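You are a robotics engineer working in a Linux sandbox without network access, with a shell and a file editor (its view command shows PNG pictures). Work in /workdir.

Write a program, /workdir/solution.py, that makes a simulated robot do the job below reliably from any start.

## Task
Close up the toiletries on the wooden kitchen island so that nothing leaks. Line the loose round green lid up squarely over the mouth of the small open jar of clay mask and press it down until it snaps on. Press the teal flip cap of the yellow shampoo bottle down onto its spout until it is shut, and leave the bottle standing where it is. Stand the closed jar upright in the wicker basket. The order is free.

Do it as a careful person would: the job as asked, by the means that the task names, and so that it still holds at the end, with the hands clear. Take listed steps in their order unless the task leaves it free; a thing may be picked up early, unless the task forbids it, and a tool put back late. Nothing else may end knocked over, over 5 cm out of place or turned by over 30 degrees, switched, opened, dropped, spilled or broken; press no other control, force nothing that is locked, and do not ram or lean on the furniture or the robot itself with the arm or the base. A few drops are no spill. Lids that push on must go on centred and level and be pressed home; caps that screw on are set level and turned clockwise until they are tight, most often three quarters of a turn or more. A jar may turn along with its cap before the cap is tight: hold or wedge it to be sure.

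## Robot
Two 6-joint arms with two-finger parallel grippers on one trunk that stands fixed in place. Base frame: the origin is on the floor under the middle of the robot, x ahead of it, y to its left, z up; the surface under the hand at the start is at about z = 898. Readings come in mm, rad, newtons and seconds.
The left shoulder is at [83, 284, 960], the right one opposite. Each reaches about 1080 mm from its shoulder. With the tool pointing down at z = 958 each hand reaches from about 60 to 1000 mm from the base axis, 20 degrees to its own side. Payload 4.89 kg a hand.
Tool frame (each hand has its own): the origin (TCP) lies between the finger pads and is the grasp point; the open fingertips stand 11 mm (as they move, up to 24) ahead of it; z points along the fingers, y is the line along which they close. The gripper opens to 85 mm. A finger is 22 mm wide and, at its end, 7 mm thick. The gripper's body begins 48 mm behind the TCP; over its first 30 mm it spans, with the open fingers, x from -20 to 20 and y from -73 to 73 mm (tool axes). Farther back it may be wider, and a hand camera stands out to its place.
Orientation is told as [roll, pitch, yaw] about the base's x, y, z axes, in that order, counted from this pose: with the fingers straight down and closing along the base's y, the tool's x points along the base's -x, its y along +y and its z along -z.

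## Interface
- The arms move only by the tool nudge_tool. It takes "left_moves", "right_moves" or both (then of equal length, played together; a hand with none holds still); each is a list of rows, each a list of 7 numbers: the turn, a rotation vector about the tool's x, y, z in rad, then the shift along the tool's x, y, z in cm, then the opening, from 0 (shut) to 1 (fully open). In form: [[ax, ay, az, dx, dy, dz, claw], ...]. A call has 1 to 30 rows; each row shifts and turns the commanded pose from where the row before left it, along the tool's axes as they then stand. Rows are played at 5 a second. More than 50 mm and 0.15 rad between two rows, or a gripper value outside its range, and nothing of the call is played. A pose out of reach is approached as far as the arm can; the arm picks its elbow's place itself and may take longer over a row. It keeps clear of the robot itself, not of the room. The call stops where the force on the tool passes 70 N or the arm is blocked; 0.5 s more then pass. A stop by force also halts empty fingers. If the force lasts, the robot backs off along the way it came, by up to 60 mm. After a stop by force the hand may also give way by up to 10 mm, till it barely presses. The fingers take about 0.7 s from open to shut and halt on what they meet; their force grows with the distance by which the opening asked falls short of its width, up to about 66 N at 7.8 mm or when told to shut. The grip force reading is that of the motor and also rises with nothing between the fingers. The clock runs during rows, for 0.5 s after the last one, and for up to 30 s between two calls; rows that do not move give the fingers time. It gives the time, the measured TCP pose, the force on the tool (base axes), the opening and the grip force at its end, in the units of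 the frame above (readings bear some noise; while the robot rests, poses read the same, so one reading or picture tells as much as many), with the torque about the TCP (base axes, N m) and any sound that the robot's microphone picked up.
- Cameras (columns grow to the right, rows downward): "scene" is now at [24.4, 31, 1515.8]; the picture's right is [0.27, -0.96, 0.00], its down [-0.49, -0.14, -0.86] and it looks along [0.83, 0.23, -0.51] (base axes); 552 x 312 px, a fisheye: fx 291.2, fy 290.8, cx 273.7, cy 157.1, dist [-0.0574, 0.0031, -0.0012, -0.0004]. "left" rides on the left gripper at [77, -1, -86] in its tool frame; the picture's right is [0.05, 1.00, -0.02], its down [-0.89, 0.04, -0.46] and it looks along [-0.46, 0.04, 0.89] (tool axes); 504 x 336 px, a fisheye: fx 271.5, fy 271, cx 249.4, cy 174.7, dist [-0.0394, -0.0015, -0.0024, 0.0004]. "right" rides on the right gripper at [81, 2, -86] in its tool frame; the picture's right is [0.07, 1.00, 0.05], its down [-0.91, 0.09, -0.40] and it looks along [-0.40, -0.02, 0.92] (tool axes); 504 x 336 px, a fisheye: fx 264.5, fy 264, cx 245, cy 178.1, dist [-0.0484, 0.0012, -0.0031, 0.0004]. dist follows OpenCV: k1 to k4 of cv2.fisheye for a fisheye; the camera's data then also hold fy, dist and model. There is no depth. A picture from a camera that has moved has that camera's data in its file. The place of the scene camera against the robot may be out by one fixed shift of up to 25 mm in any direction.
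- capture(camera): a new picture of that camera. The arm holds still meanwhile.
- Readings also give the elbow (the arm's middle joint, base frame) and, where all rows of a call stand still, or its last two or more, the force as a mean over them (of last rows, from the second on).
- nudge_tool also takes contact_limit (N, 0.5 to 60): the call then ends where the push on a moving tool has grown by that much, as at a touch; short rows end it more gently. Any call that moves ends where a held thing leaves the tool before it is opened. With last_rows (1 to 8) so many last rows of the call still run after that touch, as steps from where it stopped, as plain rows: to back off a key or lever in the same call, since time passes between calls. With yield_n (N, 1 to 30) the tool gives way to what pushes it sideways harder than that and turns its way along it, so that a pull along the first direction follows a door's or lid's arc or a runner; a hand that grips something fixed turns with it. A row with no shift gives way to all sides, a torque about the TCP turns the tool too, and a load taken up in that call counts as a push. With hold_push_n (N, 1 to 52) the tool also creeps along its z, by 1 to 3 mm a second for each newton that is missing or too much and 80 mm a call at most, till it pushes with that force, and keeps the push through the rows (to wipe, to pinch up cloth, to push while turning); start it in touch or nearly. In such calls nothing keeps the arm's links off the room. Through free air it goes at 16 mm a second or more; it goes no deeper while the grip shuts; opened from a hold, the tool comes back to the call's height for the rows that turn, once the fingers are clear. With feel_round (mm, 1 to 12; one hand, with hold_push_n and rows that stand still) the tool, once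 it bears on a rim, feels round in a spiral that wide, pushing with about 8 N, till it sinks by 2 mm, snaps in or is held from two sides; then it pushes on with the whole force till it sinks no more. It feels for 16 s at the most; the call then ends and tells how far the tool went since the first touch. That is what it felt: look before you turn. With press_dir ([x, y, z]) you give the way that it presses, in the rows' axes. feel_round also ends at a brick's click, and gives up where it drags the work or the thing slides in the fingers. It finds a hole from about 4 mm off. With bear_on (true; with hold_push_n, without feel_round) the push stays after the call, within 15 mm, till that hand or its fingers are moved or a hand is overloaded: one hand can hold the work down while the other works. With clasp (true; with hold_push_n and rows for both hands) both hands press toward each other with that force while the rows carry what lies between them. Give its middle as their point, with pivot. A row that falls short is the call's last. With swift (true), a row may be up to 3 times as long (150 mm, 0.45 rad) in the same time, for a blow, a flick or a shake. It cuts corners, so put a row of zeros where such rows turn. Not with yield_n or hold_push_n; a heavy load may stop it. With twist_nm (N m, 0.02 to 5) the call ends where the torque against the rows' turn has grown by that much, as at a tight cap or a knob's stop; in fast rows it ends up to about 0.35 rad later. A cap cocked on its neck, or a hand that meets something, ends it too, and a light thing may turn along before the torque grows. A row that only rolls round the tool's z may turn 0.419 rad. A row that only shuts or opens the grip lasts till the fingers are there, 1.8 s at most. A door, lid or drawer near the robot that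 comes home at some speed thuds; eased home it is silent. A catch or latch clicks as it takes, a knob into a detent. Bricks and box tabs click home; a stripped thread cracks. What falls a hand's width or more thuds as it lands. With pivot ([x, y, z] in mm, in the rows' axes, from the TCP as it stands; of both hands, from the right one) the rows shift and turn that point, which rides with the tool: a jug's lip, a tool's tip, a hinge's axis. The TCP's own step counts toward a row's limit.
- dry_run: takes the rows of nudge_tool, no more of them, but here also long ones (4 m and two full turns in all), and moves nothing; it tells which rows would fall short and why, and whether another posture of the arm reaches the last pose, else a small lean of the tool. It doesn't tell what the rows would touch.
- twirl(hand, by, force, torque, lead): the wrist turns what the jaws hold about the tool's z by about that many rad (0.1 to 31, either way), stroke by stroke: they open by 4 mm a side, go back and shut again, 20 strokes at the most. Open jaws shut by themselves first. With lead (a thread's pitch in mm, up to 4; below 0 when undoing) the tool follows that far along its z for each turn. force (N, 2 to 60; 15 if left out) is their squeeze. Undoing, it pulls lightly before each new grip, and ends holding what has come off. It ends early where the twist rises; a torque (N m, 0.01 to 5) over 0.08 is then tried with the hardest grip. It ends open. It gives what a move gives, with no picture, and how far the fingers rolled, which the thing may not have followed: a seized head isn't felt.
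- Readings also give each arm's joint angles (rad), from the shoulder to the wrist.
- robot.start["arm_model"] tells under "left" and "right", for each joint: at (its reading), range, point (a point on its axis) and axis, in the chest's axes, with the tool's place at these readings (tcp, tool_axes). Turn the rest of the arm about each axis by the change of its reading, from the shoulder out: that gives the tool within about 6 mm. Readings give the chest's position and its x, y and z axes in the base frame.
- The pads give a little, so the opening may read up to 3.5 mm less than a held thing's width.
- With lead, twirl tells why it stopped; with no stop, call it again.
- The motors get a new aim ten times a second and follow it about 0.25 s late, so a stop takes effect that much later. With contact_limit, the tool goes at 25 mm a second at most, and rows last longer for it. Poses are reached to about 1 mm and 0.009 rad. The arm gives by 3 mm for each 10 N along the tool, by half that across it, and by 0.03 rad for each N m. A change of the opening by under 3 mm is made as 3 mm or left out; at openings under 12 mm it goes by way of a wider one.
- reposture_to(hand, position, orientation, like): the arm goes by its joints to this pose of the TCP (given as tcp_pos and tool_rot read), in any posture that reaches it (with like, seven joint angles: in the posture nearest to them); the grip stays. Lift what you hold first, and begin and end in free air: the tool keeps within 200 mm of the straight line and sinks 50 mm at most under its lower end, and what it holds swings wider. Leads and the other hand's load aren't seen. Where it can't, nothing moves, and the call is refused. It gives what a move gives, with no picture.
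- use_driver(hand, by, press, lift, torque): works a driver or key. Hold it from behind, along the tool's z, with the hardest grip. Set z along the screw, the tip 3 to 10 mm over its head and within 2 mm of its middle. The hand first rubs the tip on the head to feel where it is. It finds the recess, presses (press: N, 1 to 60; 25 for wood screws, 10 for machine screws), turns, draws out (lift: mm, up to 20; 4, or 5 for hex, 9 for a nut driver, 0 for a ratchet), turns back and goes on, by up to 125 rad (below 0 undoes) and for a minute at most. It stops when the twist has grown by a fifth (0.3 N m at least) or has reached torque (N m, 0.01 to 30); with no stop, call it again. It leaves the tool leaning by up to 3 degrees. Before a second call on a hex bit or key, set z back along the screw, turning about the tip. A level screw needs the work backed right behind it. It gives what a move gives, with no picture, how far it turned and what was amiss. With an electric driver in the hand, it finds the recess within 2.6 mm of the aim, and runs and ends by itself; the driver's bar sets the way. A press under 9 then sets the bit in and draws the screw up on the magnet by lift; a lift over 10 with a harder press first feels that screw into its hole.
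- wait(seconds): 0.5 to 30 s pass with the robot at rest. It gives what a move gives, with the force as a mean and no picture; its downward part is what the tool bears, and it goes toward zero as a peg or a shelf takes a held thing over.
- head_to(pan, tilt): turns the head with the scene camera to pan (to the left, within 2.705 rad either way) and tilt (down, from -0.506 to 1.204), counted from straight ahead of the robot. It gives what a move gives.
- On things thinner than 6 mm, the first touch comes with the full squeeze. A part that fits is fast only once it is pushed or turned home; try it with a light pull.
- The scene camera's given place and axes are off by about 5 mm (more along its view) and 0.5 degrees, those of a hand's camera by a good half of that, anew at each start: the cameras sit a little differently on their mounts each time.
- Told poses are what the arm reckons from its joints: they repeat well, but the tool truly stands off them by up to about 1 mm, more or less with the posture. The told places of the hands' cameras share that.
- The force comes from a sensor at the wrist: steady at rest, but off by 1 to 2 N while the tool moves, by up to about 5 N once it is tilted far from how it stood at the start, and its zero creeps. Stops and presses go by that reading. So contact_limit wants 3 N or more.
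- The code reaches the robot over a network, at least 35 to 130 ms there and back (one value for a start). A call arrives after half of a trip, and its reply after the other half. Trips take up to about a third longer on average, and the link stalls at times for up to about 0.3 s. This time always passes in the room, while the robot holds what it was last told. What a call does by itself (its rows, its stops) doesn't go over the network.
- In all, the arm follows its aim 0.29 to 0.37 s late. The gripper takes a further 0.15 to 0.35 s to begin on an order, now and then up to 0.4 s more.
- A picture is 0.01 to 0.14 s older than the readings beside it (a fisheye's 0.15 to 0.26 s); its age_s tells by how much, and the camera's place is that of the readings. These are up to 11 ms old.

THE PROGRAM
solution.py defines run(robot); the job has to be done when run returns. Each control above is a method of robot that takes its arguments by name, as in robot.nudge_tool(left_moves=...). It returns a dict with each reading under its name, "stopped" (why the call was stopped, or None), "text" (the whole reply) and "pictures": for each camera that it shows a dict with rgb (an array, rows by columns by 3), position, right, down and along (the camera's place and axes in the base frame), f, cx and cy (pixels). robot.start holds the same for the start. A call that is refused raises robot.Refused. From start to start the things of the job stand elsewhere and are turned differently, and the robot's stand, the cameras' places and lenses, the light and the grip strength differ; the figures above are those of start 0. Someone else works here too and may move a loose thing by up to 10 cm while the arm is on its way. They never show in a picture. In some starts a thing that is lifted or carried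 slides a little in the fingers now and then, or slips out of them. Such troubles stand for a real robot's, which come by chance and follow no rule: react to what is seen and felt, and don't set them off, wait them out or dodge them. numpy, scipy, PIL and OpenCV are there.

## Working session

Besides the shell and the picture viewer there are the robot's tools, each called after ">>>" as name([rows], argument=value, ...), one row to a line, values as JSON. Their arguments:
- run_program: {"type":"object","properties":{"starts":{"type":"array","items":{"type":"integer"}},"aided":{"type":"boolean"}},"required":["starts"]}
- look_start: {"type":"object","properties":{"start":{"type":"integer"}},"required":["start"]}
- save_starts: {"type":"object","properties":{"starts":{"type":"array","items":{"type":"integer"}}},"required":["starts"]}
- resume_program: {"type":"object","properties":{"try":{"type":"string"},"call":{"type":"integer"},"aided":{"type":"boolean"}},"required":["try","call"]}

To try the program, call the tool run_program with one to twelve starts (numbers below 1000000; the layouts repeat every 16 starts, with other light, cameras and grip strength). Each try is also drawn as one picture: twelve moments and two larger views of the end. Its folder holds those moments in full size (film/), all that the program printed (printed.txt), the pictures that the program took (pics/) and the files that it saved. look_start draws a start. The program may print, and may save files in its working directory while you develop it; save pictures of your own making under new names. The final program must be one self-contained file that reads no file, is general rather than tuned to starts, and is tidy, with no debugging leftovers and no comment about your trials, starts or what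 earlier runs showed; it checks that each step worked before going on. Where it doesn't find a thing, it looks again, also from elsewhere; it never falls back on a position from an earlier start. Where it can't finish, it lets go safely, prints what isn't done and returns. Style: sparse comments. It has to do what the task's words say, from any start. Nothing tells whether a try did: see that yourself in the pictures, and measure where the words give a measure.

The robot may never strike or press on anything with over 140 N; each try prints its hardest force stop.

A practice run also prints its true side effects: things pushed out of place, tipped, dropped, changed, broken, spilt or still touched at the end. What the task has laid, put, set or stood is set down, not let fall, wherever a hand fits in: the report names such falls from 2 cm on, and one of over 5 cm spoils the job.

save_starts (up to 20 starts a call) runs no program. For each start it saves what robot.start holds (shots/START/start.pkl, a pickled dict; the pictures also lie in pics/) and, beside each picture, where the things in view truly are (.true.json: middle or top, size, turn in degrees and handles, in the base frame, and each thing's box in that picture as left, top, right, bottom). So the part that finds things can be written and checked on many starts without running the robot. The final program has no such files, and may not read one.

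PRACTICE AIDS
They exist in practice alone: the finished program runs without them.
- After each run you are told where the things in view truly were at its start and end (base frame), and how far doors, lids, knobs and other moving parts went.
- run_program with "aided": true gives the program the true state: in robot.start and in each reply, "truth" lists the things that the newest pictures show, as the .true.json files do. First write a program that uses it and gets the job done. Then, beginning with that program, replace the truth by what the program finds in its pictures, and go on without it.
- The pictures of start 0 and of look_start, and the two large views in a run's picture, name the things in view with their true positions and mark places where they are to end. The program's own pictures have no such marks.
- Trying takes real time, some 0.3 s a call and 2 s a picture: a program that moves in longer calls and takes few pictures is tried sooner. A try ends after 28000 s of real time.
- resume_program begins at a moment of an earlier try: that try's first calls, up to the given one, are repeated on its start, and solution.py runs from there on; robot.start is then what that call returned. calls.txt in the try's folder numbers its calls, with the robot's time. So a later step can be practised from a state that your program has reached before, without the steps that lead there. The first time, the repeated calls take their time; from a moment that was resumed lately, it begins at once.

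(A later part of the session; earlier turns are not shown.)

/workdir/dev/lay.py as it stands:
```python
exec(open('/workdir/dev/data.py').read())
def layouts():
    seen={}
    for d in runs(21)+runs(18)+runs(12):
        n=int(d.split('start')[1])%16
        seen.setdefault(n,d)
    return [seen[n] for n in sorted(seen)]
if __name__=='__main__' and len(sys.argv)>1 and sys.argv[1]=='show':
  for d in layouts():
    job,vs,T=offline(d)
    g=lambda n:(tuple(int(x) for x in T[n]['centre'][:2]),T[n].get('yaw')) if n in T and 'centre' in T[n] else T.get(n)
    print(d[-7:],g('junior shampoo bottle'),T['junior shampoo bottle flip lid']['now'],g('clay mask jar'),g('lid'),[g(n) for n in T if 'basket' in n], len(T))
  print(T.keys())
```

```bash
cd /workdir && cat dev/e_hand.py; ls; ls runs | tail -12; cat dev/bh2.sh dev/nocap.py dev/slack.py
```

```text
# ---------------------------------------------------------------- the arms

class Hand:
    """One arm with its gripper and camera."""

    def __init__(self, robot, name, readings, heard):
        self.robot, self.name, self.readings, self.heard = robot, name, readings, heard
        self.arm = Kinematics(readings["arm_model"][name], np.array(readings["chest position"]))
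        self.aim = tcp, axes = self.pose()
        self.eye = (readings["pictures"][name]["position"] - tcp) @ axes
        self.opening = OPEN
        self.load, self.pace = [], 25.0

    def read(self, key):
        return np.array(self.readings[f"{self.name}_{key}"], float)

    def pose(self):
        return self.read("tcp_pos"), Rotation.from_euler("xyz", self.read("tool_rot")).as_matrix() @ TOOL_DOWN

    def posture(self):
        return self.arm.solve(*self.aim, slack=3.0)

    def width(self):
        return float(np.clip(self.read("grip_width"), 0, OPEN))

    def grips(self):
        """Whether the fingers press on something as wide as the lid or the jar."""
        return 1.8 * JAR_RADIUS < self.width() < 2.2 * LID_RADIUS and self.read("grasp_force") > 3

    def bearing(self, place):
        return math.atan2(place[1] - self.arm.base[1], place[0] - self.arm.base[0])

    def spheres(self, q, width, load):
        """Centres and radii of spheres that cover the arm; the small ones are the fingertips and the load."""
        half, tip = width / 2, fingertip(width)
        parts = [(0, 0, -92, 40), (0, 0, -125, 42), (*(self.eye + (6, 0, -14)), 30), (52, 0, -110, 24)]
        for side in (-1, 1):
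            parts += [(x, side * (half + 4), tip - z, 7) for x in (-6, 6) for z in (5, 17)]
            parts += [(0, side * (half + 12), tip - 36, 17), (0, side * (half / 2 + 30), -62, 25),
                      (0, side * 18, -68, 24)]
        parts = np.array(parts + [(*point, 4) for point in load])
        tcp, axes, (middle, end, bend, wrist) = self.arm.place(q)
        centres, radii = [tcp[..., None, :] + parts[:, :3] @ np.swapaxes(axes, -1, -2)], [parts[:, 3]]
        for start, stop, count, radius in (
                (wrist - 20 * axes[..., 2], wrist + 90 * axes[..., 2], 4, 45),
                (bend + 0.2 * (bend - wrist), wrist, 4, 46), (end + 0.15 * (end - bend), bend, 5, 46),
                (middle, end, 10, 50), (self.arm.base + bend - end, middle + bend - end, 7, 66)):
            centres.append(np.linspace(start, stop, count, axis=-2))
            radii.append(np.full(count, radius))
        return np.concatenate(centres, -2), np.concatenate(radii)

    def _note(self, reply):
        self.readings.update(reply)
        self.heard.update(sound for sound in ("click", "snap", "pop") if sound in str(reply.get("heard")))

    def _play(self, rows, **options):
        for first in range(0, len(rows), 30):
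            moves = [[*map(float, row), self.opening / OPEN] for row in rows[first:first + 30]]
            reply = self.robot.nudge_tool(**{f"{self.name}_moves": moves}, **options)
            self._note(reply)
            if reply["stopped"]:
                break
        # Rows count from the commanded pose, which is followed here; small lags of the joints are not chased.
        (tcp, axes), (aim, aim_axes) = self.pose(), self.aim
        miss, twist = tcp - aim, turn_between(aim_axes, axes)
        self.aim = (aim + miss * (1.0 if np.linalg.norm(miss) > 1.2 else 0.5),
                    aim_axes @ turn(twist * (1.0 if np.linalg.norm(twist) > 0.02 else 0.3)))
        if "blocked" in str(reply["stopped"]):
            raise Trouble("the arm met something")
        return reply["stopped"]

    def follow(self, poses, step=40.0, **options):
        """Go through these poses in straight lines. Returns why the arm was stopped, if it was."""
        (tcp, axes), rows = self.aim, []
        for next_tcp, next_axes in poses:
            shift, twist = next_tcp - tcp, turn_between(axes, next_axes)
            count = max(1, math.ceil(np.linalg.norm(shift) / step), math.ceil(np.linalg.norm(twist) / 0.145))
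            for _ in range(count):
                rows.append([*twist / count, *shift @ axes / count / 10])
                axes = axes @ turn(twist / count)
            tcp = next_tcp
        self.aim = tcp, axes
        return self._play(rows, **options)

    def shift(self, by, step=20.0, **options):
        return self.follow([(self.aim[0] + by, self.aim[1])], step, **options)

    def stay(self, rows, **options):
        return self._play([np.zeros(6)] * rows, **options)

    def grip(self, opening):
        if opening != self.opening:
            self.opening = opening
            self.stay(1)

    def rise_to(self, z, step=15.0):
        """After a press the commanded pose may lie below the tool, so this goes by the readings."""
        for _ in range(4):
            if self.pose()[0][2] > z - 3:
                break
            self.shift(UP * (z - self.aim[0][2]), step)

    def true_up(self, tcp):
        """Work off the small level miss that is left after a move."""
        for _ in range(4):
            miss = at_height(tcp - self.pose()[0], 0)
            if np.linalg.norm(miss) < 0.35:
                break
            self.shift(0.7 * miss)

    def press_home(self, sound, forces):
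        """Press down, harder each time, till this sound has been heard or the tool slips off."""
        start, axes = self.aim
        for force in forces:
            if sound in self.heard or self.pose()[0][2] < start[2] - 12:
                break
            depth = 6 + 0.9 * force
            self.follow([(at_height(start, self.aim[0][2] - depth), axes)], max(1.0, depth / 29), contact_limit=force)
        return sound in self.heard

    def press_with_tips(self, poses, sound):
        far, near, down, _ = poses
        self.grip(0.0)
        if not self.follow([far, near], 5, contact_limit=6):
            self.follow([down], 2, contact_limit=6)
        if self.pose()[0][2] > down[0][2] + 10:
            raise Trouble("the fingers met something on their way down")
        heard = self.press_home(sound, (12, 24, 36, 48, 60))
        self.rise_to(far[0][2])
        self.grip(OPEN)
        return heard

    def picture(self):
        self._note(self.robot.wait(seconds=0.5))
        view = View(self.robot.capture(camera=self.name)["pictures"][self.name])
        view.tool = tcp, axes = self.pose()
        view.origin = tcp + axes @ self.eye
        for box in finger_boxes(self.width()):
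            view.hide(tcp + box @ axes.T)
        return view

    def calibrate(self, views):
        """Correct the camera's place, also in these views, by where they show the open fingers."""
        mean = copy.copy(views[0])
        mean.origin, mean.axes = self.eye, mean.tool[1].T @ mean.axes
        mean.smooth, mean.clear = np.mean([view.smooth for view in views], axis=0), np.ones_like(mean.clear)
        shift, agreed = fit(pad_shape, [0, 0, 0], [5, 5, 5], [mean], (8.0, 5.0, 3.0, 1.5))
        if agreed > 0.7:
            self.eye = self.eye - shift
            for view in views:
                view.origin = view.tool[0] + view.tool[1] @ self.eye


class Planner:
    """Chooses poses and ways that keep an arm off the island, the things on it and the other arm."""

    TRAVEL = np.array([3.0, 2.0, 1.5, 2.0, 2.0, 0.8])

    def __init__(self, hands):
        self.hands = hands
        self.terrain = None
        self.loose = {}

    def clearance(self, hand, q, width=None, load=None, at=(), terrain=None, alone=False):
        """Least gap round the arm in each posture. Working `at` things, it may touch them and the top."""
        terrain = terrain or self.terrain
        gaps = np.full(q.shape[:-1], -np.inf)
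        good = ~np.isnan(q[..., 0])
        centres, radii = hand.spheres(q[good], hand.width() if width is None else width,
                                      hand.load if load is None else load)
        floor = terrain.level if terrain else ROUGH_LEVEL + TALLEST
        gap = np.where(radii < 50, centres[..., 2] - radii - floor, np.inf)
        if at:
            gap = np.where(radii < 20, np.inf, 2 * gap)
        if terrain:
            gap = np.minimum(gap, terrain.distance(centres) - radii)
        for name, top in self.loose.items():
            if name not in at:
                gap = np.minimum(gap, np.hypot(np.maximum(flat_distance(centres, top) - LID_RADIUS, 0),
                                               np.maximum(centres[..., 2] - top[2], 0)) - radii)
        for other in self.hands:
            if other is not hand and not alone:
                big = radii > 28
                for centre, radius in zip(*other.spheres(other.posture(), OPEN, [])):
                    if radius > 20:
                        apart = np.linalg.norm(centres[:, big] - centre, axis=-1) - radii[big] - radius - 30
                        gap[:, big] = np.minimum(gap[:, big], apart)
        gaps[good] = gap.min(-1)
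        return gaps

    def rate(self, hand, tcps, axes, **how):
        """Costs of choices, each of which is several places, with tool axes for each or for all."""
        q = hand.arm.solve(tcps, np.broadcast_to(axes.reshape(len(axes), -1, 3, 3), tcps.shape + (3,)))
        gaps = self.clearance(hand, q, **how).min(1)
        costs = (np.maximum(50 - gaps, 0) ** 2 / 25 + abs(q[:, 0] - hand.posture()) @ self.TRAVEL
                 + 40 * np.maximum(0.5 - q[..., 2].min(1), 0))
        return np.where(gaps > LEAST_GAP, costs, np.inf)

    def route(self, hand, goal):
        """Postures from here to the goal, by way of raised ones where things stand between."""
        start = hand.posture()
        lifts = np.array([(0, 0, 0, 0, 0, 0)] + [(0, -up * (1 + fold / 2), up * fold, 0, 0, 0)
                                                 for up in (0.08, 0.16, 0.26, 0.38, 0.52, 0.7) for fold in (-0.5, 0.6)])
        firsts, lasts = (np.clip(q + lifts, np.minimum(q, hand.arm.LOW), np.maximum(q, hand.arm.HIGH))
                         for q in (start, goal))
        needed = min(20, self.clearance(hand, np.array([start, goal])).min() - 4)

        def cost(a, b, count):
            gaps = self.clearance(hand, np.linspace(a, b, count))
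            length = np.linalg.norm((b - a) * self.TRAVEL, axis=-1)
            risk = (np.maximum(70 - gaps, 0) ** 2).mean(0) / 100
            return length * (1 + risk) + 10 * np.maximum(needed - gaps.min(0), 0), gaps.min(0)

        (up, up_gap), (down, down_gap) = cost(start, firsts, 16), cost(lasts, goal, 16)
        over, over_gap = cost(firsts[:, None], lasts[None], 36)
        i, j = np.unravel_index(np.argmin(up[:, None] + over + down), over.shape)
        if min(up_gap[i], over_gap[i, j], down_gap[j]) < min(needed - 4, LEAST_GAP):
            raise Trouble("there is no clear way for the arm")
        return [start, firsts[i], lasts[j], goal]

    def travel(self, hand, tcp, axes):
        goal = hand.arm.solve(tcp, axes, slack=0.08)
        if np.isnan(goal[0]):
            raise Trouble("a place is out of reach")
        step = hand.pace if len(hand.load) else 42.0
        twist = min(0.14, step / 170)
        poses = []
        for a, b in itertools.pairwise(self.route(hand, goal)):
            tcps, turned, _ = hand.arm.place(np.linspace(a, b, 9))
            rows = max(np.linalg.norm(np.diff(tcps, axis=0), axis=1).max() / step,
                       max(np.linalg.norm(turn_between(*pair)) for pair in itertools.pairwise(turned)) / twist)
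            if rows > 1e-6:
                poses += zip(*hand.arm.place(np.linspace(a, b, math.ceil(8 * rows) + 1)[1:])[:2])
        stopped = hand.follow(poses or [(tcp, axes)], step + 4)
        if stopped:
            raise Trouble(f"the arm was stopped on its way: {stopped}")
        if np.linalg.norm(hand.pose()[0] - tcp) > 15:
            raise Trouble("the arm fell short of its aim")

    def park(self, hand):
        place = np.array([330.0, 520.0 * SIDE[hand.name], ROUGH_LEVEL + 440])
        if np.linalg.norm(hand.pose()[0] - place) > 20:
            roll = np.clip(hand.posture()[5], -2.2, 2.2)
            self.travel(hand, place, tool_axes(hand.arm.solve(place, TOOL_DOWN)[5] - roll))

    def make_way_for(self, hand):
        for other in self.hands:
            if other is not hand:
                self.park(other)

    def begin(self, path, yaws, *options, **how):
        """Go to the start of the best path, a function of the tool's axes and the options: the hand and its choice."""
        leaning = np.concatenate([tool_axes(yaws, lean) for lean in np.linspace(-1.4, 1.4, 57)])
        choices = list(itertools.product(leaning, *options))
        tcps, axes = map(np.array, zip(*(zip(*path(*choice)) for choice in choices)))
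        # An upright hand is best; one that leans sees more with its camera on top.
        lean, roll = np.arcsin(axes[:, :, 2, :2]).mean(1).T
        extra = 33 * abs(lean) - 5 * lean + 300 * abs(roll)
        costs = [self.rate(hand, tcps, axes, alone=True, **how) for hand in self.hands] + extra
        if np.isinf(costs.min()):
            raise Trouble("no hand can get there")
        which, best = np.unravel_index(np.argmin(costs), costs.shape)
        self.make_way_for(self.hands[which])
        self.travel(self.hands[which], tcps[best, 0], axes[best, 0])
        return self.hands[which], choices[best]

    def viewpoints(self, hand, target, eyes, baseline=0.0):
        """The best pose that shows the target from one of the eyes, the first preferred: cost, TCPs, axes."""
        tcps, axes, extra = [], [], []
        for (rank, eye), down, aside in itertools.product(enumerate(eyes), (0.38, 0.24), (0.0, -0.3, 0.3)):
            ray = unit(np.array([-math.tan(down), math.tan(aside), 1.0]))
            sight = unit(target - eye)
            facing = Rotation.align_vectors([sight], [TOOL_DOWN @ ray])[0].as_matrix() @ TOOL_DOWN
            for spun in turn(sight * np.arange(0, 2 * math.pi, math.pi / 12)[:, None]) @ facing:
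                half = unit(at_height(spun[:, 1], 0)) * baseline / 2
                tcps.append(eye - spun @ hand.eye + [-half, half])
                axes.append(spun)
                # A pair covers most with the camera beyond the fingers.
                extra.append(6 * rank + 12 * abs(aside) + 40 * (0.38 - down) - baseline / 8 * spun[0, 0])
        costs = self.rate(hand, np.array(tcps), np.array(axes)) + extra
        best = np.argmin(costs)
        return costs[best], tcps[best], axes[best]

    def pair(self, hand, place, height):
        """Two pictures side by side from about that far over the place; none if the hand can't get there."""
        out = heading(hand.bearing(place))
        eyes = [place + UP * height - out * by for by in (0, 40, 80, 130, 190)]
        cost, tcps, axes = self.viewpoints(hand, place + out * 70, eyes, baseline=64.0)
        if np.isinf(cost):
            return []
        self.travel(hand, tcps[0], axes)
        first = hand.picture()
        hand.shift(tcps[1] - tcps[0], 33)
        return [first, hand.picture()]


__pycache__
bak
dev
pics
runs
shots
solution.py
start0
046_start249
046_start252
046_start254
046_start255
046_start266
046_start268
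047_start221
047_start234
047_start246
047_start44
047_start70
047_start71
sh dev/bh.sh $1 24 | grep "==\|best_hold\|pic\|look\|heard\|touch" | sed -E 's/, \(\[[^]]*\]\), \(\[[^]]*\]\)\)$//; s/  >> look \(\(//; s/^[0-9]+ t[0-9]+ . [0-9]+ .*F \[/F[/' | awk '/==/{printf "\n"} /pic/{printf "%s ", $NF; next} {printf "%s ", $0}' | tr -s ' ' | cut -c1-260
_ji = Job.__init__
def _init(s, r): _ji(s, r); s.shut = True
Job.__init__ = _init
_ji = Job.__init__
def _init(s, r): _ji(s, r); s.slack = True; s.shut = True
Job.__init__ = _init
```

```bash
cd /workdir && cat dev/tr.sh; ls runs/047_start234; cat runs/047_start234/printed.txt | head -40; grep -n "" runs/047_start234/trace.txt | cut -c1-210 | sed -n 95,200p
```

```text
#!/bin/sh
# usage: tr.sh run_dir
sed -E "s/\"(left|right) joints allow a turn about the tool's z of\": \[[^]]*\],? ?//; s/'stopped in row[^}]*\}/}/; s/\{\}//; s/np\.float64//g; s/array//g; s/contact_limit/lim/; s/ cpu 0\.[0-9]//" /workdir/runs/$1/trace.txt
calls.txt
film
film.png
log.pkl
pics
printed.txt
solution.py
trace.txt
Trouble in trying to stand the closed jar in the basket: the lid does not bear the jar
Trouble in trying to stand the closed jar in the basket: the lid came off the jar
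Trouble in trying to set upright what has tumbled: the lid did not come up
Trouble in trying to snap the lid on the jar: the lid did not come up
Done.
95:  >> look (array([ 1.9, -0.1, -3.4]), array([ 22.4,   0.1, -52.7]), array([ 571.1, -212.4, 1064.6])) cpu 0.1
96:  >> sight (0.6, {'jar': array([ 624.3, -180.7,  946.6])}, {'lid': 0.995, 'jar': 1.002}) cpu 0.0
97:95 t156 r 19 {'contact_limit': 8} [ 581.9 -206.2  972. ] F [-0.4 -0.9 -1. ] w 70.9 84  
98:97 pic 24 lid[582.0, -206.0, 972.0] t1 jar[624.0, -181.0, 921.0] t0 bot[925.0, 42.0, 994.0] t0 flap[947.0, 61.0, 1112.0] t103.3
99:  >> look (array([ 1.7,  0. , -3.5]), array([ 22.2,   0.2, -52.8]), array([ 582.1, -206.1,  975.9])) cpu 0.1
100:  >> sight (0.3, {'jar': array([ 624.4, -181. ,  945.7])}, {'lid': 0.995, 'jar': 1.002}) cpu 0.0
101:  >> sight (0.1, {'jar': array([ 624.4, -180.9,  945.3])}, {'lid': 0.995, 'jar': 1.005}) cpu 0.0
102:98 t161 r 16 {'contact_limit': 5} [ 624.4 -180.7  954.8] F [ 0.5 -0.4 -0.3] w 70.9 84  
103:99 t162 r 1  [ 624.3 -180.7  954.9] F [ 0.7 -0.3 -0.4] w 70.9 84  
104:100 t165 r 12 {'contact_limit': 4} [ 624.2 -181.7  945.7] F [ 0.3 -0.6  1. ] w 70.9 83  stopped in row 10 (right hand): touch
105:101 t167 r 1 {'hold_push_n': 8, 'feel_round': 3, 'press_dir': [-0.390532351722733, -0.00476598135833555, 0.9205768667958165]} [ 624.1 -181.3  944.5] F [ 0.1 -1.3  0.4] w 70.9 84 {'the right tool went since 
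106:  >> seat_lid True cpu 0.6
107:102 t168 r 1  [ 624.1 -181.3  944.5] F [ 0.1 -1.4 -0.8] w 85.3 0  
108:103 t170 r 6  [ 624.2 -181.3 1029.1] F [-0.3 -0.8 -0.6] w 85.3 0  
109:  >> put_lid_on None cpu 0.6
110:  !! take the lid does not bear the jar 
111:  !! stow_jar the lid does not bear the jar 
112:104 t172 r 5  [ 624.  -181.7 1091.6] F [ 0.  -0.5 -0.6] w 85.3 0  
113:  >> back_off None cpu 0.0
114:105 t176 r 16  [ 329.7 -520.5 1339.1] F [ 0.5  0.1 -1.1] w 85.3 0  
115:106 t182 l 23  [ 505.2  -64.2 1231.6] F [-1.5  0.5 -0.5] w 85.3 0  
116:108 pic 25 lid[624.0, -181.0, 945.0] t0 jar[624.0, -181.0, 921.0] t0 flap[947.0, 61.0, 1112.0] t103.3
117:109 t185 l 2  [ 502.7 -127.7 1231. ] F [-1.1  0.7 -0.7] w 85.3 0  
118:111 pic 26 lid[624.0, -181.0, 945.0] t0 jar[624.0, -181.0, 921.0] t0 flap[947.0, 61.0, 1112.0] t103.3
119:112 t189 l 8  [ 651.5  118.5 1232.4] F [-1.7  0.1 -0.6] w 85.3 0  
120:114 pic 27 lid[624.0, -181.0, 945.0] t0 jar[624.0, -181.0, 921.0] t0 bot[925.0, 42.0, 994.0] t0 flap[947.0, 61.0, 1112.0] t103.3
121:115 t191 l 2  [ 666.3   56.3 1232.9] F [-1.8  0.6 -0.5] w 85.3 0  
122:117 pic 28 lid[624.0, -181.0, 945.0] t0 jar[624.0, -181.0, 921.0] t0 bot[925.0, 42.0, 994.0] t0 flap[947.0, 61.0, 1112.0] t103.3
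123:118 t195 l 5  [ 831.5  160.1 1232.3] F [-1.5  0.3 -1. ] w 85.3 0  
124:120 pic 29 jar[624.0, -181.0, 921.0] t0 bot[925.0, 42.0, 994.0] t0 flap[947.0, 61.0, 1112.0] t103.3
125:121 t197 l 2  [ 846.8   97.9 1231.6] F [-1.7  0.9 -1.1] w 85.3 0  
126:123 pic 30 jar[624.0, -181.0, 921.0] t0 bot[925.0, 42.0, 994.0] t0 flap[947.0, 61.0, 1112.0] t103.3
127:124 t200 l 5  [ 813.7  -71.8 1235.7] F [-1.7  0.6 -1.2] w 85.3 0  
128:126 pic 31 lid[624.0, -181.0, 945.0] t0 jar[624.0, -181.0, 921.0] t0 bot[925.0, 42.0, 994.0] t0 flap[947.0, 61.0, 1112.0] t103.3
129:127 t203 l 2  [ 805.1 -135.2 1235.4] F [-1.2  0.9 -0.8] w 85.3 0  
130:129 pic 32 lid[624.0, -181.0, 945.0] t0 jar[624.0, -181.0, 921.0] t0 bot[925.0, 42.0, 994.0] t0 flap[947.0, 61.0, 1112.0] t103.3
131:130 t212 l 30  [ 331.   520.6 1338.8] F [ 0.2  0.2 -0.1] w 85.3 0  
132:131 t216 r 14  [ 614.4 -212.2 1231.6] F [-0.4 -0.8 -0.6] w 85.3 0  
133:133 pic 33 lid[624.0, -181.0, 945.0] t0 jar[624.0, -181.0, 921.0] t0 flap[947.0, 61.0, 1112.0] t103.3
134:134 t219 r 2  [ 646.7 -267.9 1232.2] F [-0.6 -0.1 -0.6] w 85.3 0  
135:136 pic 34 lid[624.0, -181.0, 945.0] t0 jar[624.0, -181.0, 921.0] t0 flap[947.0, 61.0, 1112.0] t103.3
136:137 t222 r 4  [ 648.2 -405.3 1231.8] F [ 0.3 -0.3 -0.2] w 85.3 0  
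137:139 pic 35 lid[624.0, -181.0, 945.0] t0 jar[624.0, -181.0, 921.0] t0 flap[947.0, 61.0, 1112.0] t103.3
138:140 t224 r 2  [ 664.5 -467.  1231.6] F [-0.2 -1.1 -0.1] w 85.3 0  
139:142 pic 36 lid[624.0, -181.0, 945.0] t0 jar[624.0, -181.0, 921.0] t0 flap[947.0, 61.0, 1112.0] t103.3
140:143 t228 r 5  [ 857.9 -425.8 1232.4] F [-0.7 -1.6  0. ] w 85.3 0  
141:145 pic 37 lid[624.0, -181.0, 945.0] t0 jar[624.0, -181.0, 921.0] t0 flap[947.0, 61.0, 1112.0] t103.3
142:146 t230 r 2  [ 874.  -488.  1232.5] F [ 1.1 -0.5 -0.9] w 85.3 0  
143:148 pic 38 jar[624.0, -181.0, 921.0] t0 flap[947.0, 61.0, 1112.0] t103.3
144:149 t234 r 7  [ 930.9 -237.1 1238. ] F [-0.4 -0.8  0.9] w 85.3 0  
145:151 pic 39 lid[624.0, -181.0, 945.0] t0 jar[624.0, -181.0, 921.0] t0 bot[925.0, 42.0, 994.0] t0 flap[947.0, 61.0, 1112.0] t103.3
146:152 t237 r 2  [ 957.8 -294.5 1238.9] F [ 0.5 -0.3  0.2] w 85.3 0  
147:154 pic 40 jar[624.0, -181.0, 921.0] t0 bot[925.0, 42.0, 994.0] t0 flap[947.0, 61.0, 1112.0] t103.3
148:  >> take_stock (900.0, {'jar': array([ 624. , -178.5,  946.7])}, [array([ 929.1,   47.2, 1094.5])], None) cpu 2.7
149:  >> survey None cpu 8.5
150:  >> best_hold ('right', 'jar', -0.83, 0.24, 28.0) cpu 0.5
151:  >> best_hold ('right', 'jar', -0.83, 0.24, 28.0) cpu 0.4
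152:155 t246 r 15  [ 612.5 -185.6 1054.2] F [-1.  -0.9 -0.7] w 85.3 0  
153:157 pic 41 lid[624.0, -181.0, 945.0] t0 jar[624.0, -181.0, 921.0] t0 bot[925.0, 42.0, 994.0] t0 flap[947.0, 61.0, 1112.0] t103.3
154:  >> look None cpu 0.0
155:  >> sight (2.4, {'jar': array([ 623.3, -180.9,  948.1])}, {'lid': 0.995, 'jar': 1.005}) cpu 0.0
156:158 t251 r 14 {'contact_limit': 8} [ 610.8 -188.4  989.8] F [-0.5 -0.4 -0.2] w 85.3 0  
157:160 pic 42 lid[624.0, -181.0, 945.0] t0 jar[624.0, -181.0, 921.0] t0 bot[925.0, 42.0, 994.0] t0 flap[947.0, 61.0, 1112.0] t103.3
158:  >> look None cpu 0.0
159:  >> sight (0.5, {'jar': array([ 623.8, -181.1,  948.4])}, {'lid': 0.995, 'jar': 1.005}) cpu 0.0
160:  >> sight (0.3, {'jar': array([ 623.5, -181.1,  949.6])}, {'lid': 0.988, 'jar': 1.005}) cpu 0.0
161:161 t258 r 23 {'contact_limit': 4} [ 610.6 -189.1  920.4] F [-0.5  0.  -0.5] w 85.3 0  
162:162 t261 r 1  [ 610.5 -189.1  920.6] F [-0.4 -0.9 -1. ] w 61.2 84  
163:163 t268 r 30  [ 610.8 -188.3 1009.9] F [-0.4  0.1 -3.8] w 62.3 83 {'heard': 'pop'} 
164:164 t270 r 7  [ 610.7 -188.7 1030.6] F [-0.4  0.  -3.6] w 62.3 83  
165:166 pic 43 lid[637.0, -173.0, 1032.0] t26 jar[622.0, -181.0, 1008.0] t15 bot[925.0, 42.0, 994.0] t0 flap[947.0, 61.0, 1112.0] t103.3
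166:  !! look the lid came off the jar 
167:  !! take the lid came off the jar 
168:  !! stow_jar the lid came off the jar 
169:167 t272 r 4  [ 610.4 -188.3 1090.2] F [-1.2  0.2 -3.4] w 62.3 83  
170:168 t279 r 27  [ 469.6 -202.6 1037.9] F [ 0.3 -0.5 -3.5] w 62.3 83 {'heard': 'thud'} 
171:170 pic 44 lid[544.0, -167.0, 901.0] t180 jar[476.0, -198.0, 1013.0] t29 flap[947.0, 61.0, 1112.0] t103.3
172:  >> look (array([31.7, -0. , -8.3]), array([ 42.3,   0. , -38.7]), array([ 488.6, -191.9, 1062.3])) cpu 0.0
173:171 t285 r 20 {'contact_limit': 6} [ 469.9 -202.3  956.6] F [-0.1 -1.3 -2.7] w 62.3 83  stopped in row 20 (right hand): touch
174:  !! set_down the jar met something on its way down 
175:172 t292 r 30  [ 544.5 -173.2 1047.4] F [-0.7 -1.6 -3.4] w 62.3 83  
176:173 t294 r 4  [ 564.7 -170.9 1037.6] F [-0.1 -0.7 -3.9] w 62.3 82  
177:175 pic 45 lid[544.0, -167.0, 901.0] t180 jar[571.0, -166.0, 1013.0] t29 bot[925.0, 42.0, 994.0] t0 flap[947.0, 61.0, 1112.0] t103.3
178:  >> look (array([31.7, -0. , -8.3]), array([ 42.3,   0. , -38.7]), array([ 583.5, -160.3, 1062.1])) cpu 0.0
179:176 t300 r 20 {'contact_limit': 6} [ 565.6 -170.5  964.3] F [ 0.6 -1.1 -0.9] w 62.3 83  stopped in row 19 (right hand): touch
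180:  !! set_down the jar met something on its way down 
181:177 t306 r 26  [ 503.6  -79.9 1038.4] F [ 0.4 -0.7 -3.8] w 62.3 83  
182:179 pic 46 lid[543.0, -167.0, 901.0] t180 jar[509.0, -74.0, 1013.0] t28 bot[925.0, 42.0, 994.0] t0 flap[947.0, 61.0, 1112.0] t103.3
183:  >> look (array([31.7, -0. , -8.3]), array([ 42.3,   0. , -38.7]), array([ 518.9,  -64.5, 1062.9])) cpu 0.0
184:180 t312 r 20 {'contact_limit': 6} [505.5 -78.8 955.8] F [-0.5 -1.3 -2.9] w 61.9 82  stopped in row 20 (right hand): touch
185:  !! set_down the jar met something on its way down 
186:181 t313 r 14 {'contact_limit': 4} [505.1 -78.8 955.8] F [-0.1  0.1 -2.2] w 61.9 82  stopped in row 3 (right hand): touch
187:182 t315 r 1  [505.  -78.8 955.8] F [-0.5 -0.1 -0.5] w 85.3 0  
188:  >> back_off None cpu 1.2
189:183 t320 r 21  [ 329.  -520.5 1338. ] F [-0.3 -0.2 -0.2] w 85.3 0  
190:184 t327 l 28  [ 565.4 -153.6 1293.4] F [-1.  -0.3 -1. ] w 85.3 0  
191:186 pic 47 lid[543.0, -167.0, 901.0] t180 jar[503.0, -81.0, 921.0] t0 flap[947.0, 61.0, 1112.0] t103.3
192:187 t329 l 2  [ 547.  -214.6 1292.5] F [-0.5  0.5 -1. ] w 85.3 0  
193:189 pic 48 lid[543.0, -167.0, 901.0] t180 jar[503.0, -81.0, 921.0] t0 flap[947.0, 61.0, 1112.0] t103.3
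194:190 t334 l 8  [ 707.5   29.4 1291. ] F [-1.6  0.5 -1. ] w 85.3 0  
195:192 pic 49 jar[503.0, -81.0, 921.0] t0 bot[925.0, 42.0, 994.0] t0 flap[947.0, 61.0, 1112.0] t103.3
196:193 t336 l 2  [ 705.7  -34.8 1291.1] F [-1.1  0.7 -0.5] w 85.3 0  
197:195 pic 50 lid[543.0, -167.0, 901.0] t180 jar[503.0, -81.0, 921.0] t0 bot[925.0, 42.0, 994.0] t0 flap[947.0, 61.0, 1112.0] t103.3
198:196 t340 l 5  [ 821.9   86.  1289.6] F [-1.5  0.3 -0.7] w 85.3 0  
199:198 pic 51 jar[503.0, -81.0, 921.0] t0 bot[925.0, 42.0, 994.0] t0 flap[947.0, 61.0, 1112.0] t103.3
200:199 t342 l 2  [ 835.6   23.7 1290.1] F [-2.   1.1 -1.3] w 85.3 0  
```

```bash
cd /workdir && cat dev/stow.py dev/mock.py dev/body.py; sed -n 1,74p dev/data.py
```

```text
exec(open('/workdir/dev/data.py').read())
seen=set()
for d in runs(18)+runs(12)+runs(10):
    n=int(d.split('start')[1])%16
    if n in seen or n not in (6,9,12,14,15,10): continue
    seen.add(n)
    job,vs,T=offline(d); job.tops.pop('lid'); job.covered=True
    for lim,st in ((66,2),):
      inset=job.basket[::st,::st]; places=job.planner.terrain.grid[::st,::st][inset>lim]+UP*(CLOSED_HEIGHT+3)
      how={"rise":175.0,"extra":np.maximum(110-inset[inset>lim],0)/4}; out=[]; t=time.process_time()
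      for h in job.hands:
        for lean in (0.6,0.4,0.2,0,-.2,-.3,-.4,-.5,-.6,-.7,-.8,-.9):
            H=Hold(h,'jar',lean); b,top,yaw=job.best_pose(H,places,True,**how)
            if np.isfinite(b):
                ax=H.axes(yaw); q=h.arm.solve(top-ax@H.top+np.outer((0,.3,.65,1),H.way_up(top,175)),np.array([ax]*4))
                g=job.planner.clearance(h,q,width=OPEN,alone=True,load=H.rims(),at=('jar',))
                out.append(f"{h.name[0]}{lean}:{b:.0f}(i{job.basket[job.planner.terrain.cell(top)]:.0f} g{g.min():.0f} e{q[0,2]:.2f},{q[-1,2]:.2f})")
      print(f'{n:2d}',lim,' '.join(out),round(time.process_time()-t,1))
import pickle, copy
class Mock:
    class Refused(Exception): pass
    def __init__(s, n):
        s.start = pickle.load(open(f'/workdir/shots/{n}/start.pkl', 'rb')); s.r = dict(s.start); s.r['text'] = ''; s.r['pictures'] = {}; s.rows = 0
        s.p = {h: (np.array(s.r[h + '_tcp_pos']), Rotation.from_euler('xyz', s.r[h + '_tool_rot']).as_matrix() @ TOOL_DOWN) for h in HANDS}
        s.p0 = dict(s.p)
    def nudge_tool(s, **kw):
        for h in HANDS:
            rows = kw.get(h + '_moves') or []
            assert len(rows) <= 30
            for r in rows:
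                assert np.linalg.norm(r[:3]) <= .15 and np.linalg.norm(r[3:6]) <= 5
                p, R = s.p[h]; s.p[h] = p + R @ np.array(r[3:6]) * 10, R @ turn(r[:3]); s.r[h + '_grip_width'] = 85 * r[6]; s.rows += 1
            s.r[h + '_tcp_pos'] = s.p[h][0]; s.r[h + '_tool_rot'] = Rotation.from_matrix(s.p[h][1] @ TOOL_DOWN).as_euler('xyz')
        return dict(s.r)
    def wait(s, **kw): return dict(s.r)
    head_to = wait
    def capture(s, camera):
        c = dict(s.start['pictures'][camera])
        if camera != 'scene':
            M = s.p[camera][1] @ s.p0[camera][1].T
            c['position'] = s.p[camera][0] + M @ (c['position'] - s.p0[camera][0])
            for k in ('right', 'down', 'along'): c[k] = M @ c[k]
            print(camera, c['position'].round(), c['along'].round(2), c['down'].round(2), s.rows)
        return {'pictures': {camera: c}}
exec(open('/workdir/dev/lay.py').read())
if not os.path.exists('/tmp/real.pkl'):
    L=[]
    for d in layouts():
        job,vs,T=offline(d); L.append((d,job.robot.start,job.planner.terrain,job.basket,dict(job.tops),job.level))
    pickle.dump(L,open('/tmp/real.pkl','wb'))
def real():
    for d,st,ter,basket,tops,level in pickle.load(open('/tmp/real.pkl','rb')):
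        r=_R(); r.start=st; job=Job(r); job.planner.terrain=ter; job.basket=basket; job.tops.update(tops); job.level=level
        yield int(d.split('start')[1])%16,job
if sys.argv[1:]==['body']:
  for n,job in real():
    lid=job.tops.pop('lid'); job.covered=True
    inset=job.basket[::2,::2]; places=job.planner.terrain.grid[::2,::2][inset>68]+UP*(CLOSED_HEIGHT+3)
    how={"rise":175.0,"extra":np.maximum(110-inset[inset>68],0)/4}; out=[]
    for h in job.hands:
        for lean in (-.7,-.8,-.9,.7,.8):
            H=Hold(h,'jar',lean); H.top=H.up*(CLOSED_HEIGHT-3-11*abs(math.sin(lean)))+(0,0,fingertip(62))
            a=job.best_pose(H,job.tops['jar'],False)[0]; b=job.best_pose(H,places,True,**how)[0]
            if np.isfinite(b): out.append(f"{h.name[0]}{lean}:{a:.0f}+{b:.0f}")
    job.covered=False; job.tops['lid']=lid
    H=job.best_hold('jar',places,**how); inb=None
    if H:
        job.tops['jar']=job.best_pose(H,places,True,**how)[1]; L=job.best_hold('lid',job.tops['jar'],at=('jar',),rise=175.); inb=L and (L.hand.name,L.lean)
    print(n,' '.join(out),'| lidhold',H and H.lean,'| in basket',inb,flush=True)
import pickle, glob, json, os, sys, time
for f in sorted(glob.glob('/workdir/dev/[a-z]_*.py')): exec(compile(open(f).read(), f, 'exec'))
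def load(d):
    log, truth, start = pickle.load(open(d + '/log.pkl', 'rb'))
    vs = []
    for cam, r, last in log:
        if cam == 'scene': continue
        p = np.array(last[cam + '_tcp_pos']); R = Rotation.from_euler('xyz', last[cam + '_tool_rot']).as_matrix() @ TOOL_DOWN
        vs.append(View(r['pictures'][cam])); [vs[-1].hide(p + b @ R.T) for b in finger_boxes(last[cam + '_grip_width'])]; vs[-1].hand = cam; vs[-1].pose = vs[-1].tool = (p, R); vs[-1].truth = {t['name']: t for t in r.get('truth') or []}
    return vs, truth, start
RUNS = sorted(glob.glob('/workdir/runs/00[56]_start*'), key=lambda d: int(d.split('start')[1]))
def tile(ims, cols, out='/tmp/m.png', labels=None):
    ims = [np.clip(i, 0, 255).astype(np.uint8) for i in ims]
    ims = [np.dstack([i] * 3) if i.ndim == 2 else i for i in ims]
    h = max(i.shape[0] for i in ims); w = max(i.shape[1] for i in ims)
    M = np.zeros((h * (-(-len(ims) // cols)), w * cols, 3), np.uint8)
    for j, i in enumerate(ims):
        i = np.ascontiguousarray(i)
        if labels: cv2.putText(i, str(labels[j]), (3, 14), 0, 0.5, (255, 0, 255), 1)
        M[h * (j // cols):h * (j // cols) + i.shape[0], w * (j % cols):w * (j % cols) + i.shape[1]] = i
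    cv2.imwrite(out, M[..., ::-1])
RUNS2 = sorted([d for d in glob.glob('/workdir/runs/007_start*') if os.path.exists(d + '/log.pkl')], key=lambda d: int(d.split('start')[1]))
def heat(h, lo=-20, hi=300):
    im = cv2.applyColorMap(np.clip((np.nan_to_num(h) - lo) / (hi - lo) * 255, 0, 255).astype(np.uint8), cv2.COLORMAP_TURBO)[..., ::-1].copy()
    im[np.isnan(h)] = 0
    return im
def runs(*ids): return sorted([d for i in ids for d in glob.glob(f'/workdir/runs/{i:03d}_start*') if os.path.exists(d + '/log.pkl')], key=lambda d: int(d.split('start')[1]))
def drawmap(ter, T=None, k=3):
    im = cv2.resize(heat(ter.heights), None, fx=k, fy=k, interpolation=cv2.INTER_NEAREST)
    def px(p): return (((np.asarray(p)[..., :2] - ter.LOW) / ter.CELL + .5) * k)[..., ::-1].astype(np.int32)
    for n, t in (T or {}).items():
        if 'size' in t and 'centre' in t:
            a = math.radians(t['yaw']); c = np.array(t['centre'])
            if t['size'][0] == t['size'][1]: P = circle(c, t['size'][0] / 2, 20)
            else: P = np.array([c + heading(a) * i * t['size'][0] / 2 + heading(a + math.pi / 2) * j * t['size'][1] / 2 for i, j in ((1, 1), (1, -1), (-1, -1), (-1, 1))])
            cv2.polylines(im, [px(P).copy()], True, (255, 255, 255), 1)
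    return im[::-1, ::-1][:, 25 * k:-15 * k]
def overlay(v, shape, p, half=70, k=3):
    c = v.project(np.array(p[:3], float)).astype(int); x0 = int(np.clip(c[0] - half, 0, 504 - 2 * half)); y0 = int(np.clip(c[1] - half, 0, 336 - 2 * half))
    im = np.clip(cv2.resize(v.rgb[y0:y0 + 2 * half, x0:x0 + 2 * half], None, fx=k, fy=k, interpolation=cv2.INTER_CUBIC), 0, 255).astype(np.uint8).copy()
    for solids, f, common in shape(np.array(p, float)):
        i, n = outline(v, solids, common)
        for q in v.project(i @ np.concatenate(solids)):
            cv2.circle(im, tuple(np.round((q - (x0, y0) + .5) * k - .5).astype(int).tolist()), 1, (255, 0, 255), -1)
    return im
np.set_printoptions(precision=2, suppress=True, linewidth=200)

import copy
def toolview(V):
    v = copy.copy(V[0]); p, R = v.pose
    v.origin = np.mean([(w.origin - w.pose[0]) @ w.pose[1] for w in V], 0); v.axes = np.mean([w.pose[1].T @ w.axes for w in V], 0)
    v.rgb = np.mean([w.rgb for w in V], 0); v.smooth = np.mean([w.smooth for w in V], 0); v.clear = np.ones_like(v.clear)
    return v
def calib0(vs):
    for h in HANDS:
        V=[v for v in vs[:16] if v.hand==h]; v=toolview(V)
        p,q=fit(pad_shape,[0,0,0],[5,5,5],[v],(8,5,3,1.5))
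        for w in vs:
            if w.hand==h: w.origin=w.pose[0]+w.pose[1]@(v.origin-p[:3])
class _R:
    Refused=Exception
def offline(d):
    f='/tmp/job_'+d.split('/')[-1]+'.pkl'
    vs,T,st=load(d); calib0(vs); r=_R(); r.start=st; job=Job(r)
    if os.path.exists(f): job.level,job.basket,job.teal,tops,job.planner.terrain=pickle.load(open(f,'rb')); job.tops.update(tops)
    else:
        job.take_stock([Stereo(a,b,ROUGH_LEVEL) for a,b in zip(vs[:16:2],vs[1:16:2])])
        pickle.dump((job.level,job.basket,job.teal,dict(job.tops),job.planner.terrain),open(f,'wb'))
    T0={}
    for v in vs[15::-1]: T0.update(v.truth)
    return job,vs,T0
def true_cap(T):
    f,b=T['junior shampoo bottle flip lid'],T['junior shampoo bottle']
    return np.array([*b['centre'][:2],b['foot_top_z'][1],math.radians(b['yaw']+90),math.radians(f['now']),1])
```

```bash
cd /workdir && cat dev/a_geom.py dev/dbg.py; ls runs | sed 's/_start.*//' | uniq -c | tr '\n' ' '
```

```text
"""Snap the lid on the clay mask jar, shut the shampoo's flip cap and stand the jar in the basket.

Lengths are in mm, angles in rad, places in the base frame.
"""
import collections
import contextlib
import copy
import itertools
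import math

import cv2
import numpy as np
from scipy import ndimage, optimize
from scipy.spatial.transform import Rotation

HANDS = ("left", "right")
SIDE = {"left": 1.0, "right": -1.0}
UP = np.array([0.0, 0.0, 1.0])
TOOL_DOWN = np.diag([-1.0, 1.0, -1.0])
OPEN = 85.0
ROUGH_LEVEL = 900.0
TALLEST = 300.0
LEAST_GAP = 4.0
YAWS = np.arange(24) * math.pi / 12
TEAL = 0.12

# Nominal sizes; the pictures refine them.
LID_RADIUS, LID_HEIGHT, LABEL_RADIUS = 34.8, 8.8, 22.3
JAR_RADIUS, JAR_HEIGHT, CLAY_DEPTH, CLOSED_HEIGHT = 32.0, 50.0, 16.3, 52.0
CAP_RADIUS, DECK_HEIGHT, HINGE_BACK, HINGE_HEIGHT, FLAP_TOP = 19.7, 194.5, 20.2, 2.4, 11.7
FLAP_END = 22.3
ON_ITS_SIDE = 1.47
BASKET = (288.0, 346.0)


class Trouble(Exception):
    """A step did not work."""


# ---------------------------------------------------------------- geometry

def unit(v):
    return v / np.linalg.norm(v, axis=-1, keepdims=True)


def heading(angle):
    return np.stack([np.cos(angle), np.sin(angle), np.zeros_like(angle, float)], -1)


def turn(vector):
    return Rotation.from_rotvec(vector).as_matrix()


def turn_between(a, b):
    return Rotation.from_matrix(a.T @ b).as_rotvec()


def tool_axes(yaw, lean=0.0):
    """Fingers closing level, across `yaw`, and leaning from straight down toward `yaw`."""
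    return turn(np.multiply.outer(yaw, UP)) @ turn([0.0, -lean, 0.0]) @ TOOL_DOWN


def at_height(point, z):
    return np.array([point[0], point[1], z], float)


def flat_distance(a, b):
    return np.linalg.norm(np.asarray(a)[..., :2] - np.asarray(b)[..., :2], axis=-1)


def circle(centre, radius, count):
    return centre + radius * heading(np.arange(count) * 2 * math.pi / count)


def fingertip(width):
    """How far the fingertips stand ahead of the TCP at this opening."""
    return math.sqrt(57.0 ** 2 - (width / 2 - 6) ** 2) - 32.8


def pressing_poses(place, axes, aside=0.0):
    """Poses for coming down on a place with the shut fingertips, and that to which a hard press bends the wrist."""
    edge = (-11 * np.clip(12 * axes[2, 0], -1, 1), 0, fingertip(0))
    bent = turn(0.2 * np.cross(axes[:, 2], UP)) @ axes
    poses = [(place - axes @ edge + shift, axes) for shift in (aside + UP * 70, aside + UP * 32, 0)]
    return poses + [(place - bent @ edge - UP * 6, bent)]


class Kinematics:
    """One arm, elbow up. A posture is (heading, shoulder, elbow, lean out, lean aside, roll)."""

    LOW = np.array([-2.0, -1.2, 0.25, -0.9, -0.9, -2.85])
    HIGH = np.array([2.0, 1.7, 2.6, 1.6, 0.9, 2.85])

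    def __init__(self, model, chest):
        point, axis = np.array(model["point"]), np.array(model["axis"])
        tcp = np.array(model["tcp"])
        along, across = unit(tcp - point[6]), axis[1]

        def in_plane(v):
            return np.linalg.norm(v - across * (v @ across))

        self.base = point[0] + chest
        self.tool = (tcp - point[5]) @ along
        wrist = tcp - along * self.tool
        self.upper, self.fore = in_plane(point[3] - point[1]), in_plane(point[4] - point[3])
        self.neck = in_plane(wrist - point[4])
        self.offset = (wrist - point[0]) @ across

    def solve(self, tcp, axes, slack=0.0):
        """Postures for tool poses, NaN where out of reach."""
        x, z = axes[..., 0], axes[..., 2]
        wrist = tcp - z * self.tool - self.base
        with np.errstate(invalid="ignore"):
            head = (np.arctan2(wrist[..., 1], wrist[..., 0])
                    - np.arcsin(self.offset / np.hypot(wrist[..., 0], wrist[..., 1])))
            out, across = heading(head), heading(head + math.pi / 2)
            neck = unit(np.cross(z, across))
            joint = wrist - neck * self.neck
            far, high = (joint * out).sum(-1), joint[..., 2]
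            elbow = np.arccos(np.clip((far ** 2 + high ** 2 - self.upper ** 2 - self.fore ** 2)
                                      / (2 * self.upper * self.fore), -1, 1))
            shoulder = np.arctan2(far, high) - np.arctan2(self.fore * np.sin(elbow),
                                                          self.upper + self.fore * np.cos(elbow))
            q = np.stack([head, shoulder, elbow, np.arctan2(neck[..., 2], (neck * out).sum(-1)),
                          np.arcsin((z * across).sum(-1)),
                          np.arctan2((x * np.cross(neck, z)).sum(-1), -(x * neck).sum(-1))], -1)
            good = ((q >= self.LOW - slack) & (q <= self.HIGH + slack)).all(-1)
        return np.where(good[..., None], q, np.nan)

    def place(self, q):
        """TCP, tool axes and the points elbow, forearm's end, neck and wrist for postures."""
        out, across = heading(q[..., 0]), heading(q[..., 0] + math.pi / 2)
        shoulder, elbow, lean, aside, roll = (q[..., i, None] for i in range(1, 6))
        middle = self.base + self.upper * (out * np.sin(shoulder) + UP * np.cos(shoulder))
        end = middle + self.fore * (out * np.sin(shoulder + elbow) + UP * np.cos(shoulder + elbow))
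        neck = out * np.cos(lean) + UP * np.sin(lean)
        bend = end + across * self.offset
        wrist = bend + neck * self.neck
        z = np.cross(across, neck) * np.cos(aside) + across * np.sin(aside)
        x = np.cross(neck, z) * np.sin(roll) - neck * np.cos(roll)
        return wrist + z * self.tool, np.stack([x, np.cross(z, x), z], -1), (middle, end, bend, wrist)




import pickle as _pk, time as _time, traceback as _tb
np.set_printoptions(precision=1, suppress=True, linewidth=200)
_L = open('trace.txt', 'w')
def _p(*a): print(*a, file=_L, flush=True)
_N = {'lid': 'lid', 'jar': 'clay mask jar', 'bot': 'junior shampoo bottle', 'flap': 'junior shampoo bottle flip lid'}
class Rec:
    def __init__(s, robot):
        s._r = robot; s.start = robot.start; s.Refused = robot.Refused; s.log = []; s.last = dict(robot.start); s.truth = {}; s._note(robot.start); s.n = 0
    def _note(s, r):
        for x in r.get('truth') or []: s.truth[x['name']] = x
    def __getattr__(s, name):
        def call(**kw):
            r = getattr(s._r, name)(**kw); s._note(r); s.n += 1
            if 'left_tcp_pos' in r: s.last = r
            if name == 'capture':
                s.log.append((kw['camera'], r, s.last)); T = {x['name']: x for x in r.get('truth') or []}
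                _p(s.n, 'pic', len(s.log) - 2, *[f"{k}{T[n]['centre']} t{T[n].get('tilt', T[n].get('now'))}" for k, n in _N.items() if n in T])
            if name == 'nudge_tool':
                h = 'left' if 'left_moves' in kw else 'right'
                _p(s.n, f"t{r['clock']:.0f}", h[0], len(kw[h + '_moves']), {k: v for k, v in kw.items() if 'moves' not in k} or '', np.array(r[h + '_tcp_pos']), 'F', np.array(r[h + '_force']), 'w', r[h + '_grip_width'], round(r[h + '_grasp_force']), {k: v for k, v in r.items() if k not in s.start and k not in ('stopped', 'text') and 'mean' not in k and 'joints allow' not in k and 'stopped in' not in k} or '', (r['stopped'] or '').replace('the force on the tool changed by as much as was asked', 'touch').split('; the commanded')[0])
            return r
        return call
def _wrap(cls, name, show=lambda s, r: r):
    f = getattr(cls, name)
    def g(s, *a, **k):
        t = _time.process_time()
        try: r = f(s, *a, **k)
        except Exception as e: _p('  !!', name, e, '' if isinstance(e, Trouble) else _tb.format_exc()); raise
        _p('  >>', name, show(s, r), f'cpu {_time.process_time() - t:.1f}'); return r
    setattr(cls, name, g)
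_cap = lambda s, r: None if r is None else (r[:3], np.degrees(r[3:5]), round(r[5], 3))
_wrap(Job, 'take_stock', lambda s, r: (round(s.level, 1), s.tops, s.teal, s.tumbled))
_wrap(Job, 'sight', lambda s, r: (r if r is None else round(float(r), 1), s.tops, {k: round(float(v), 3) for k, v in s.scales.items()}))
_wrap(Job, 'look', lambda s, r: s.hold and (s.hold.top, np.degrees(s.hold.up), r.tool[0] + r.tool[1] @ s.hold.top))
_wrap(Job, 'best_hold', lambda s, r: r and (r.hand.name, r.name, r.lean, r.swing, r.depth))
_wrap(Job, 'view_cap', _cap); _wrap(Job, 'fold_flap'); _wrap(Job, 'press_flap')
_mf = measure_flap
def measure_flap(*a):
    r = _mf(*a); _p('  >> recheck_cap', _cap(0, r)); return r
_wrap(Planner, 'begin', lambda s, r: (r[0].name, r[1][0][:, 2] * 10, r[1][0][:, 0] * 10, r[1][1:]))
for _n in ('survey', 'shut_cap', 'close_jar', 'put_lid_on', 'press_lid', 'stow_jar', 'turn_over', 'seat_lid', 'set_down', 'back_off', 'seek'): _wrap(Job, _n)
_wrap(Job, 'take', lambda s, r: None)
_run = run
def run(robot):
    robot = Rec(robot)
    try: _run(robot)
    finally: _pk.dump((robot.log, robot.truth, robot.start), open('log.pkl', 'wb'))
      1 003       1 004      12 005      12 006      12 007       2 008       8 009       2 010       1 011      12 012       1 013       1 014       1 015       4 016       6 017      12 018       1 019       1 020      12 021       6 022       4 023      12 024       3 025       3 026       4 027      12 028       1 029       1 030       1 031       1 032       1 033       1 034       6 035      12 036       1 038       1 039       1 040       1 041       6 042      12 043       8 044       8 045       8 046       6 047 
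```

```bash
cd /workdir && timeout 550 python3 dev/body.py body 2>&1 | sed -E 's/^([0-9]+) .*\| lidhold/\1 lidhold/' | cut -c1-200
```

```text
0 lidhold 0.4 | in basket ('left', -0.3)
1 lidhold 0.0 | in basket ('right', 0.0)
2 lidhold 0.0 | in basket ('right', 0.0)
3 lidhold -0.8 | in basket None
4 lidhold 0.0 | in basket ('right', 0.0)
5 lidhold 0.2 | in basket ('right', 0.0)
6 lidhold -0.4 | in basket None
7 lidhold -0.6 | in basket ('right', -0.15)
8 lidhold 0.0 | in basket ('right', 0.0)
9 lidhold -0.4 | in basket None
10 lidhold -0.4 | in basket ('right', 0.3)
11 lidhold 0.0 | in basket ('right', 0.15)
12 lidhold -0.3 | in basket None
13 lidhold 0.0 | in basket ('right', 0.0)
14 lidhold -0.4 | in basket None
15 lidhold -0.6 | in basket None
```

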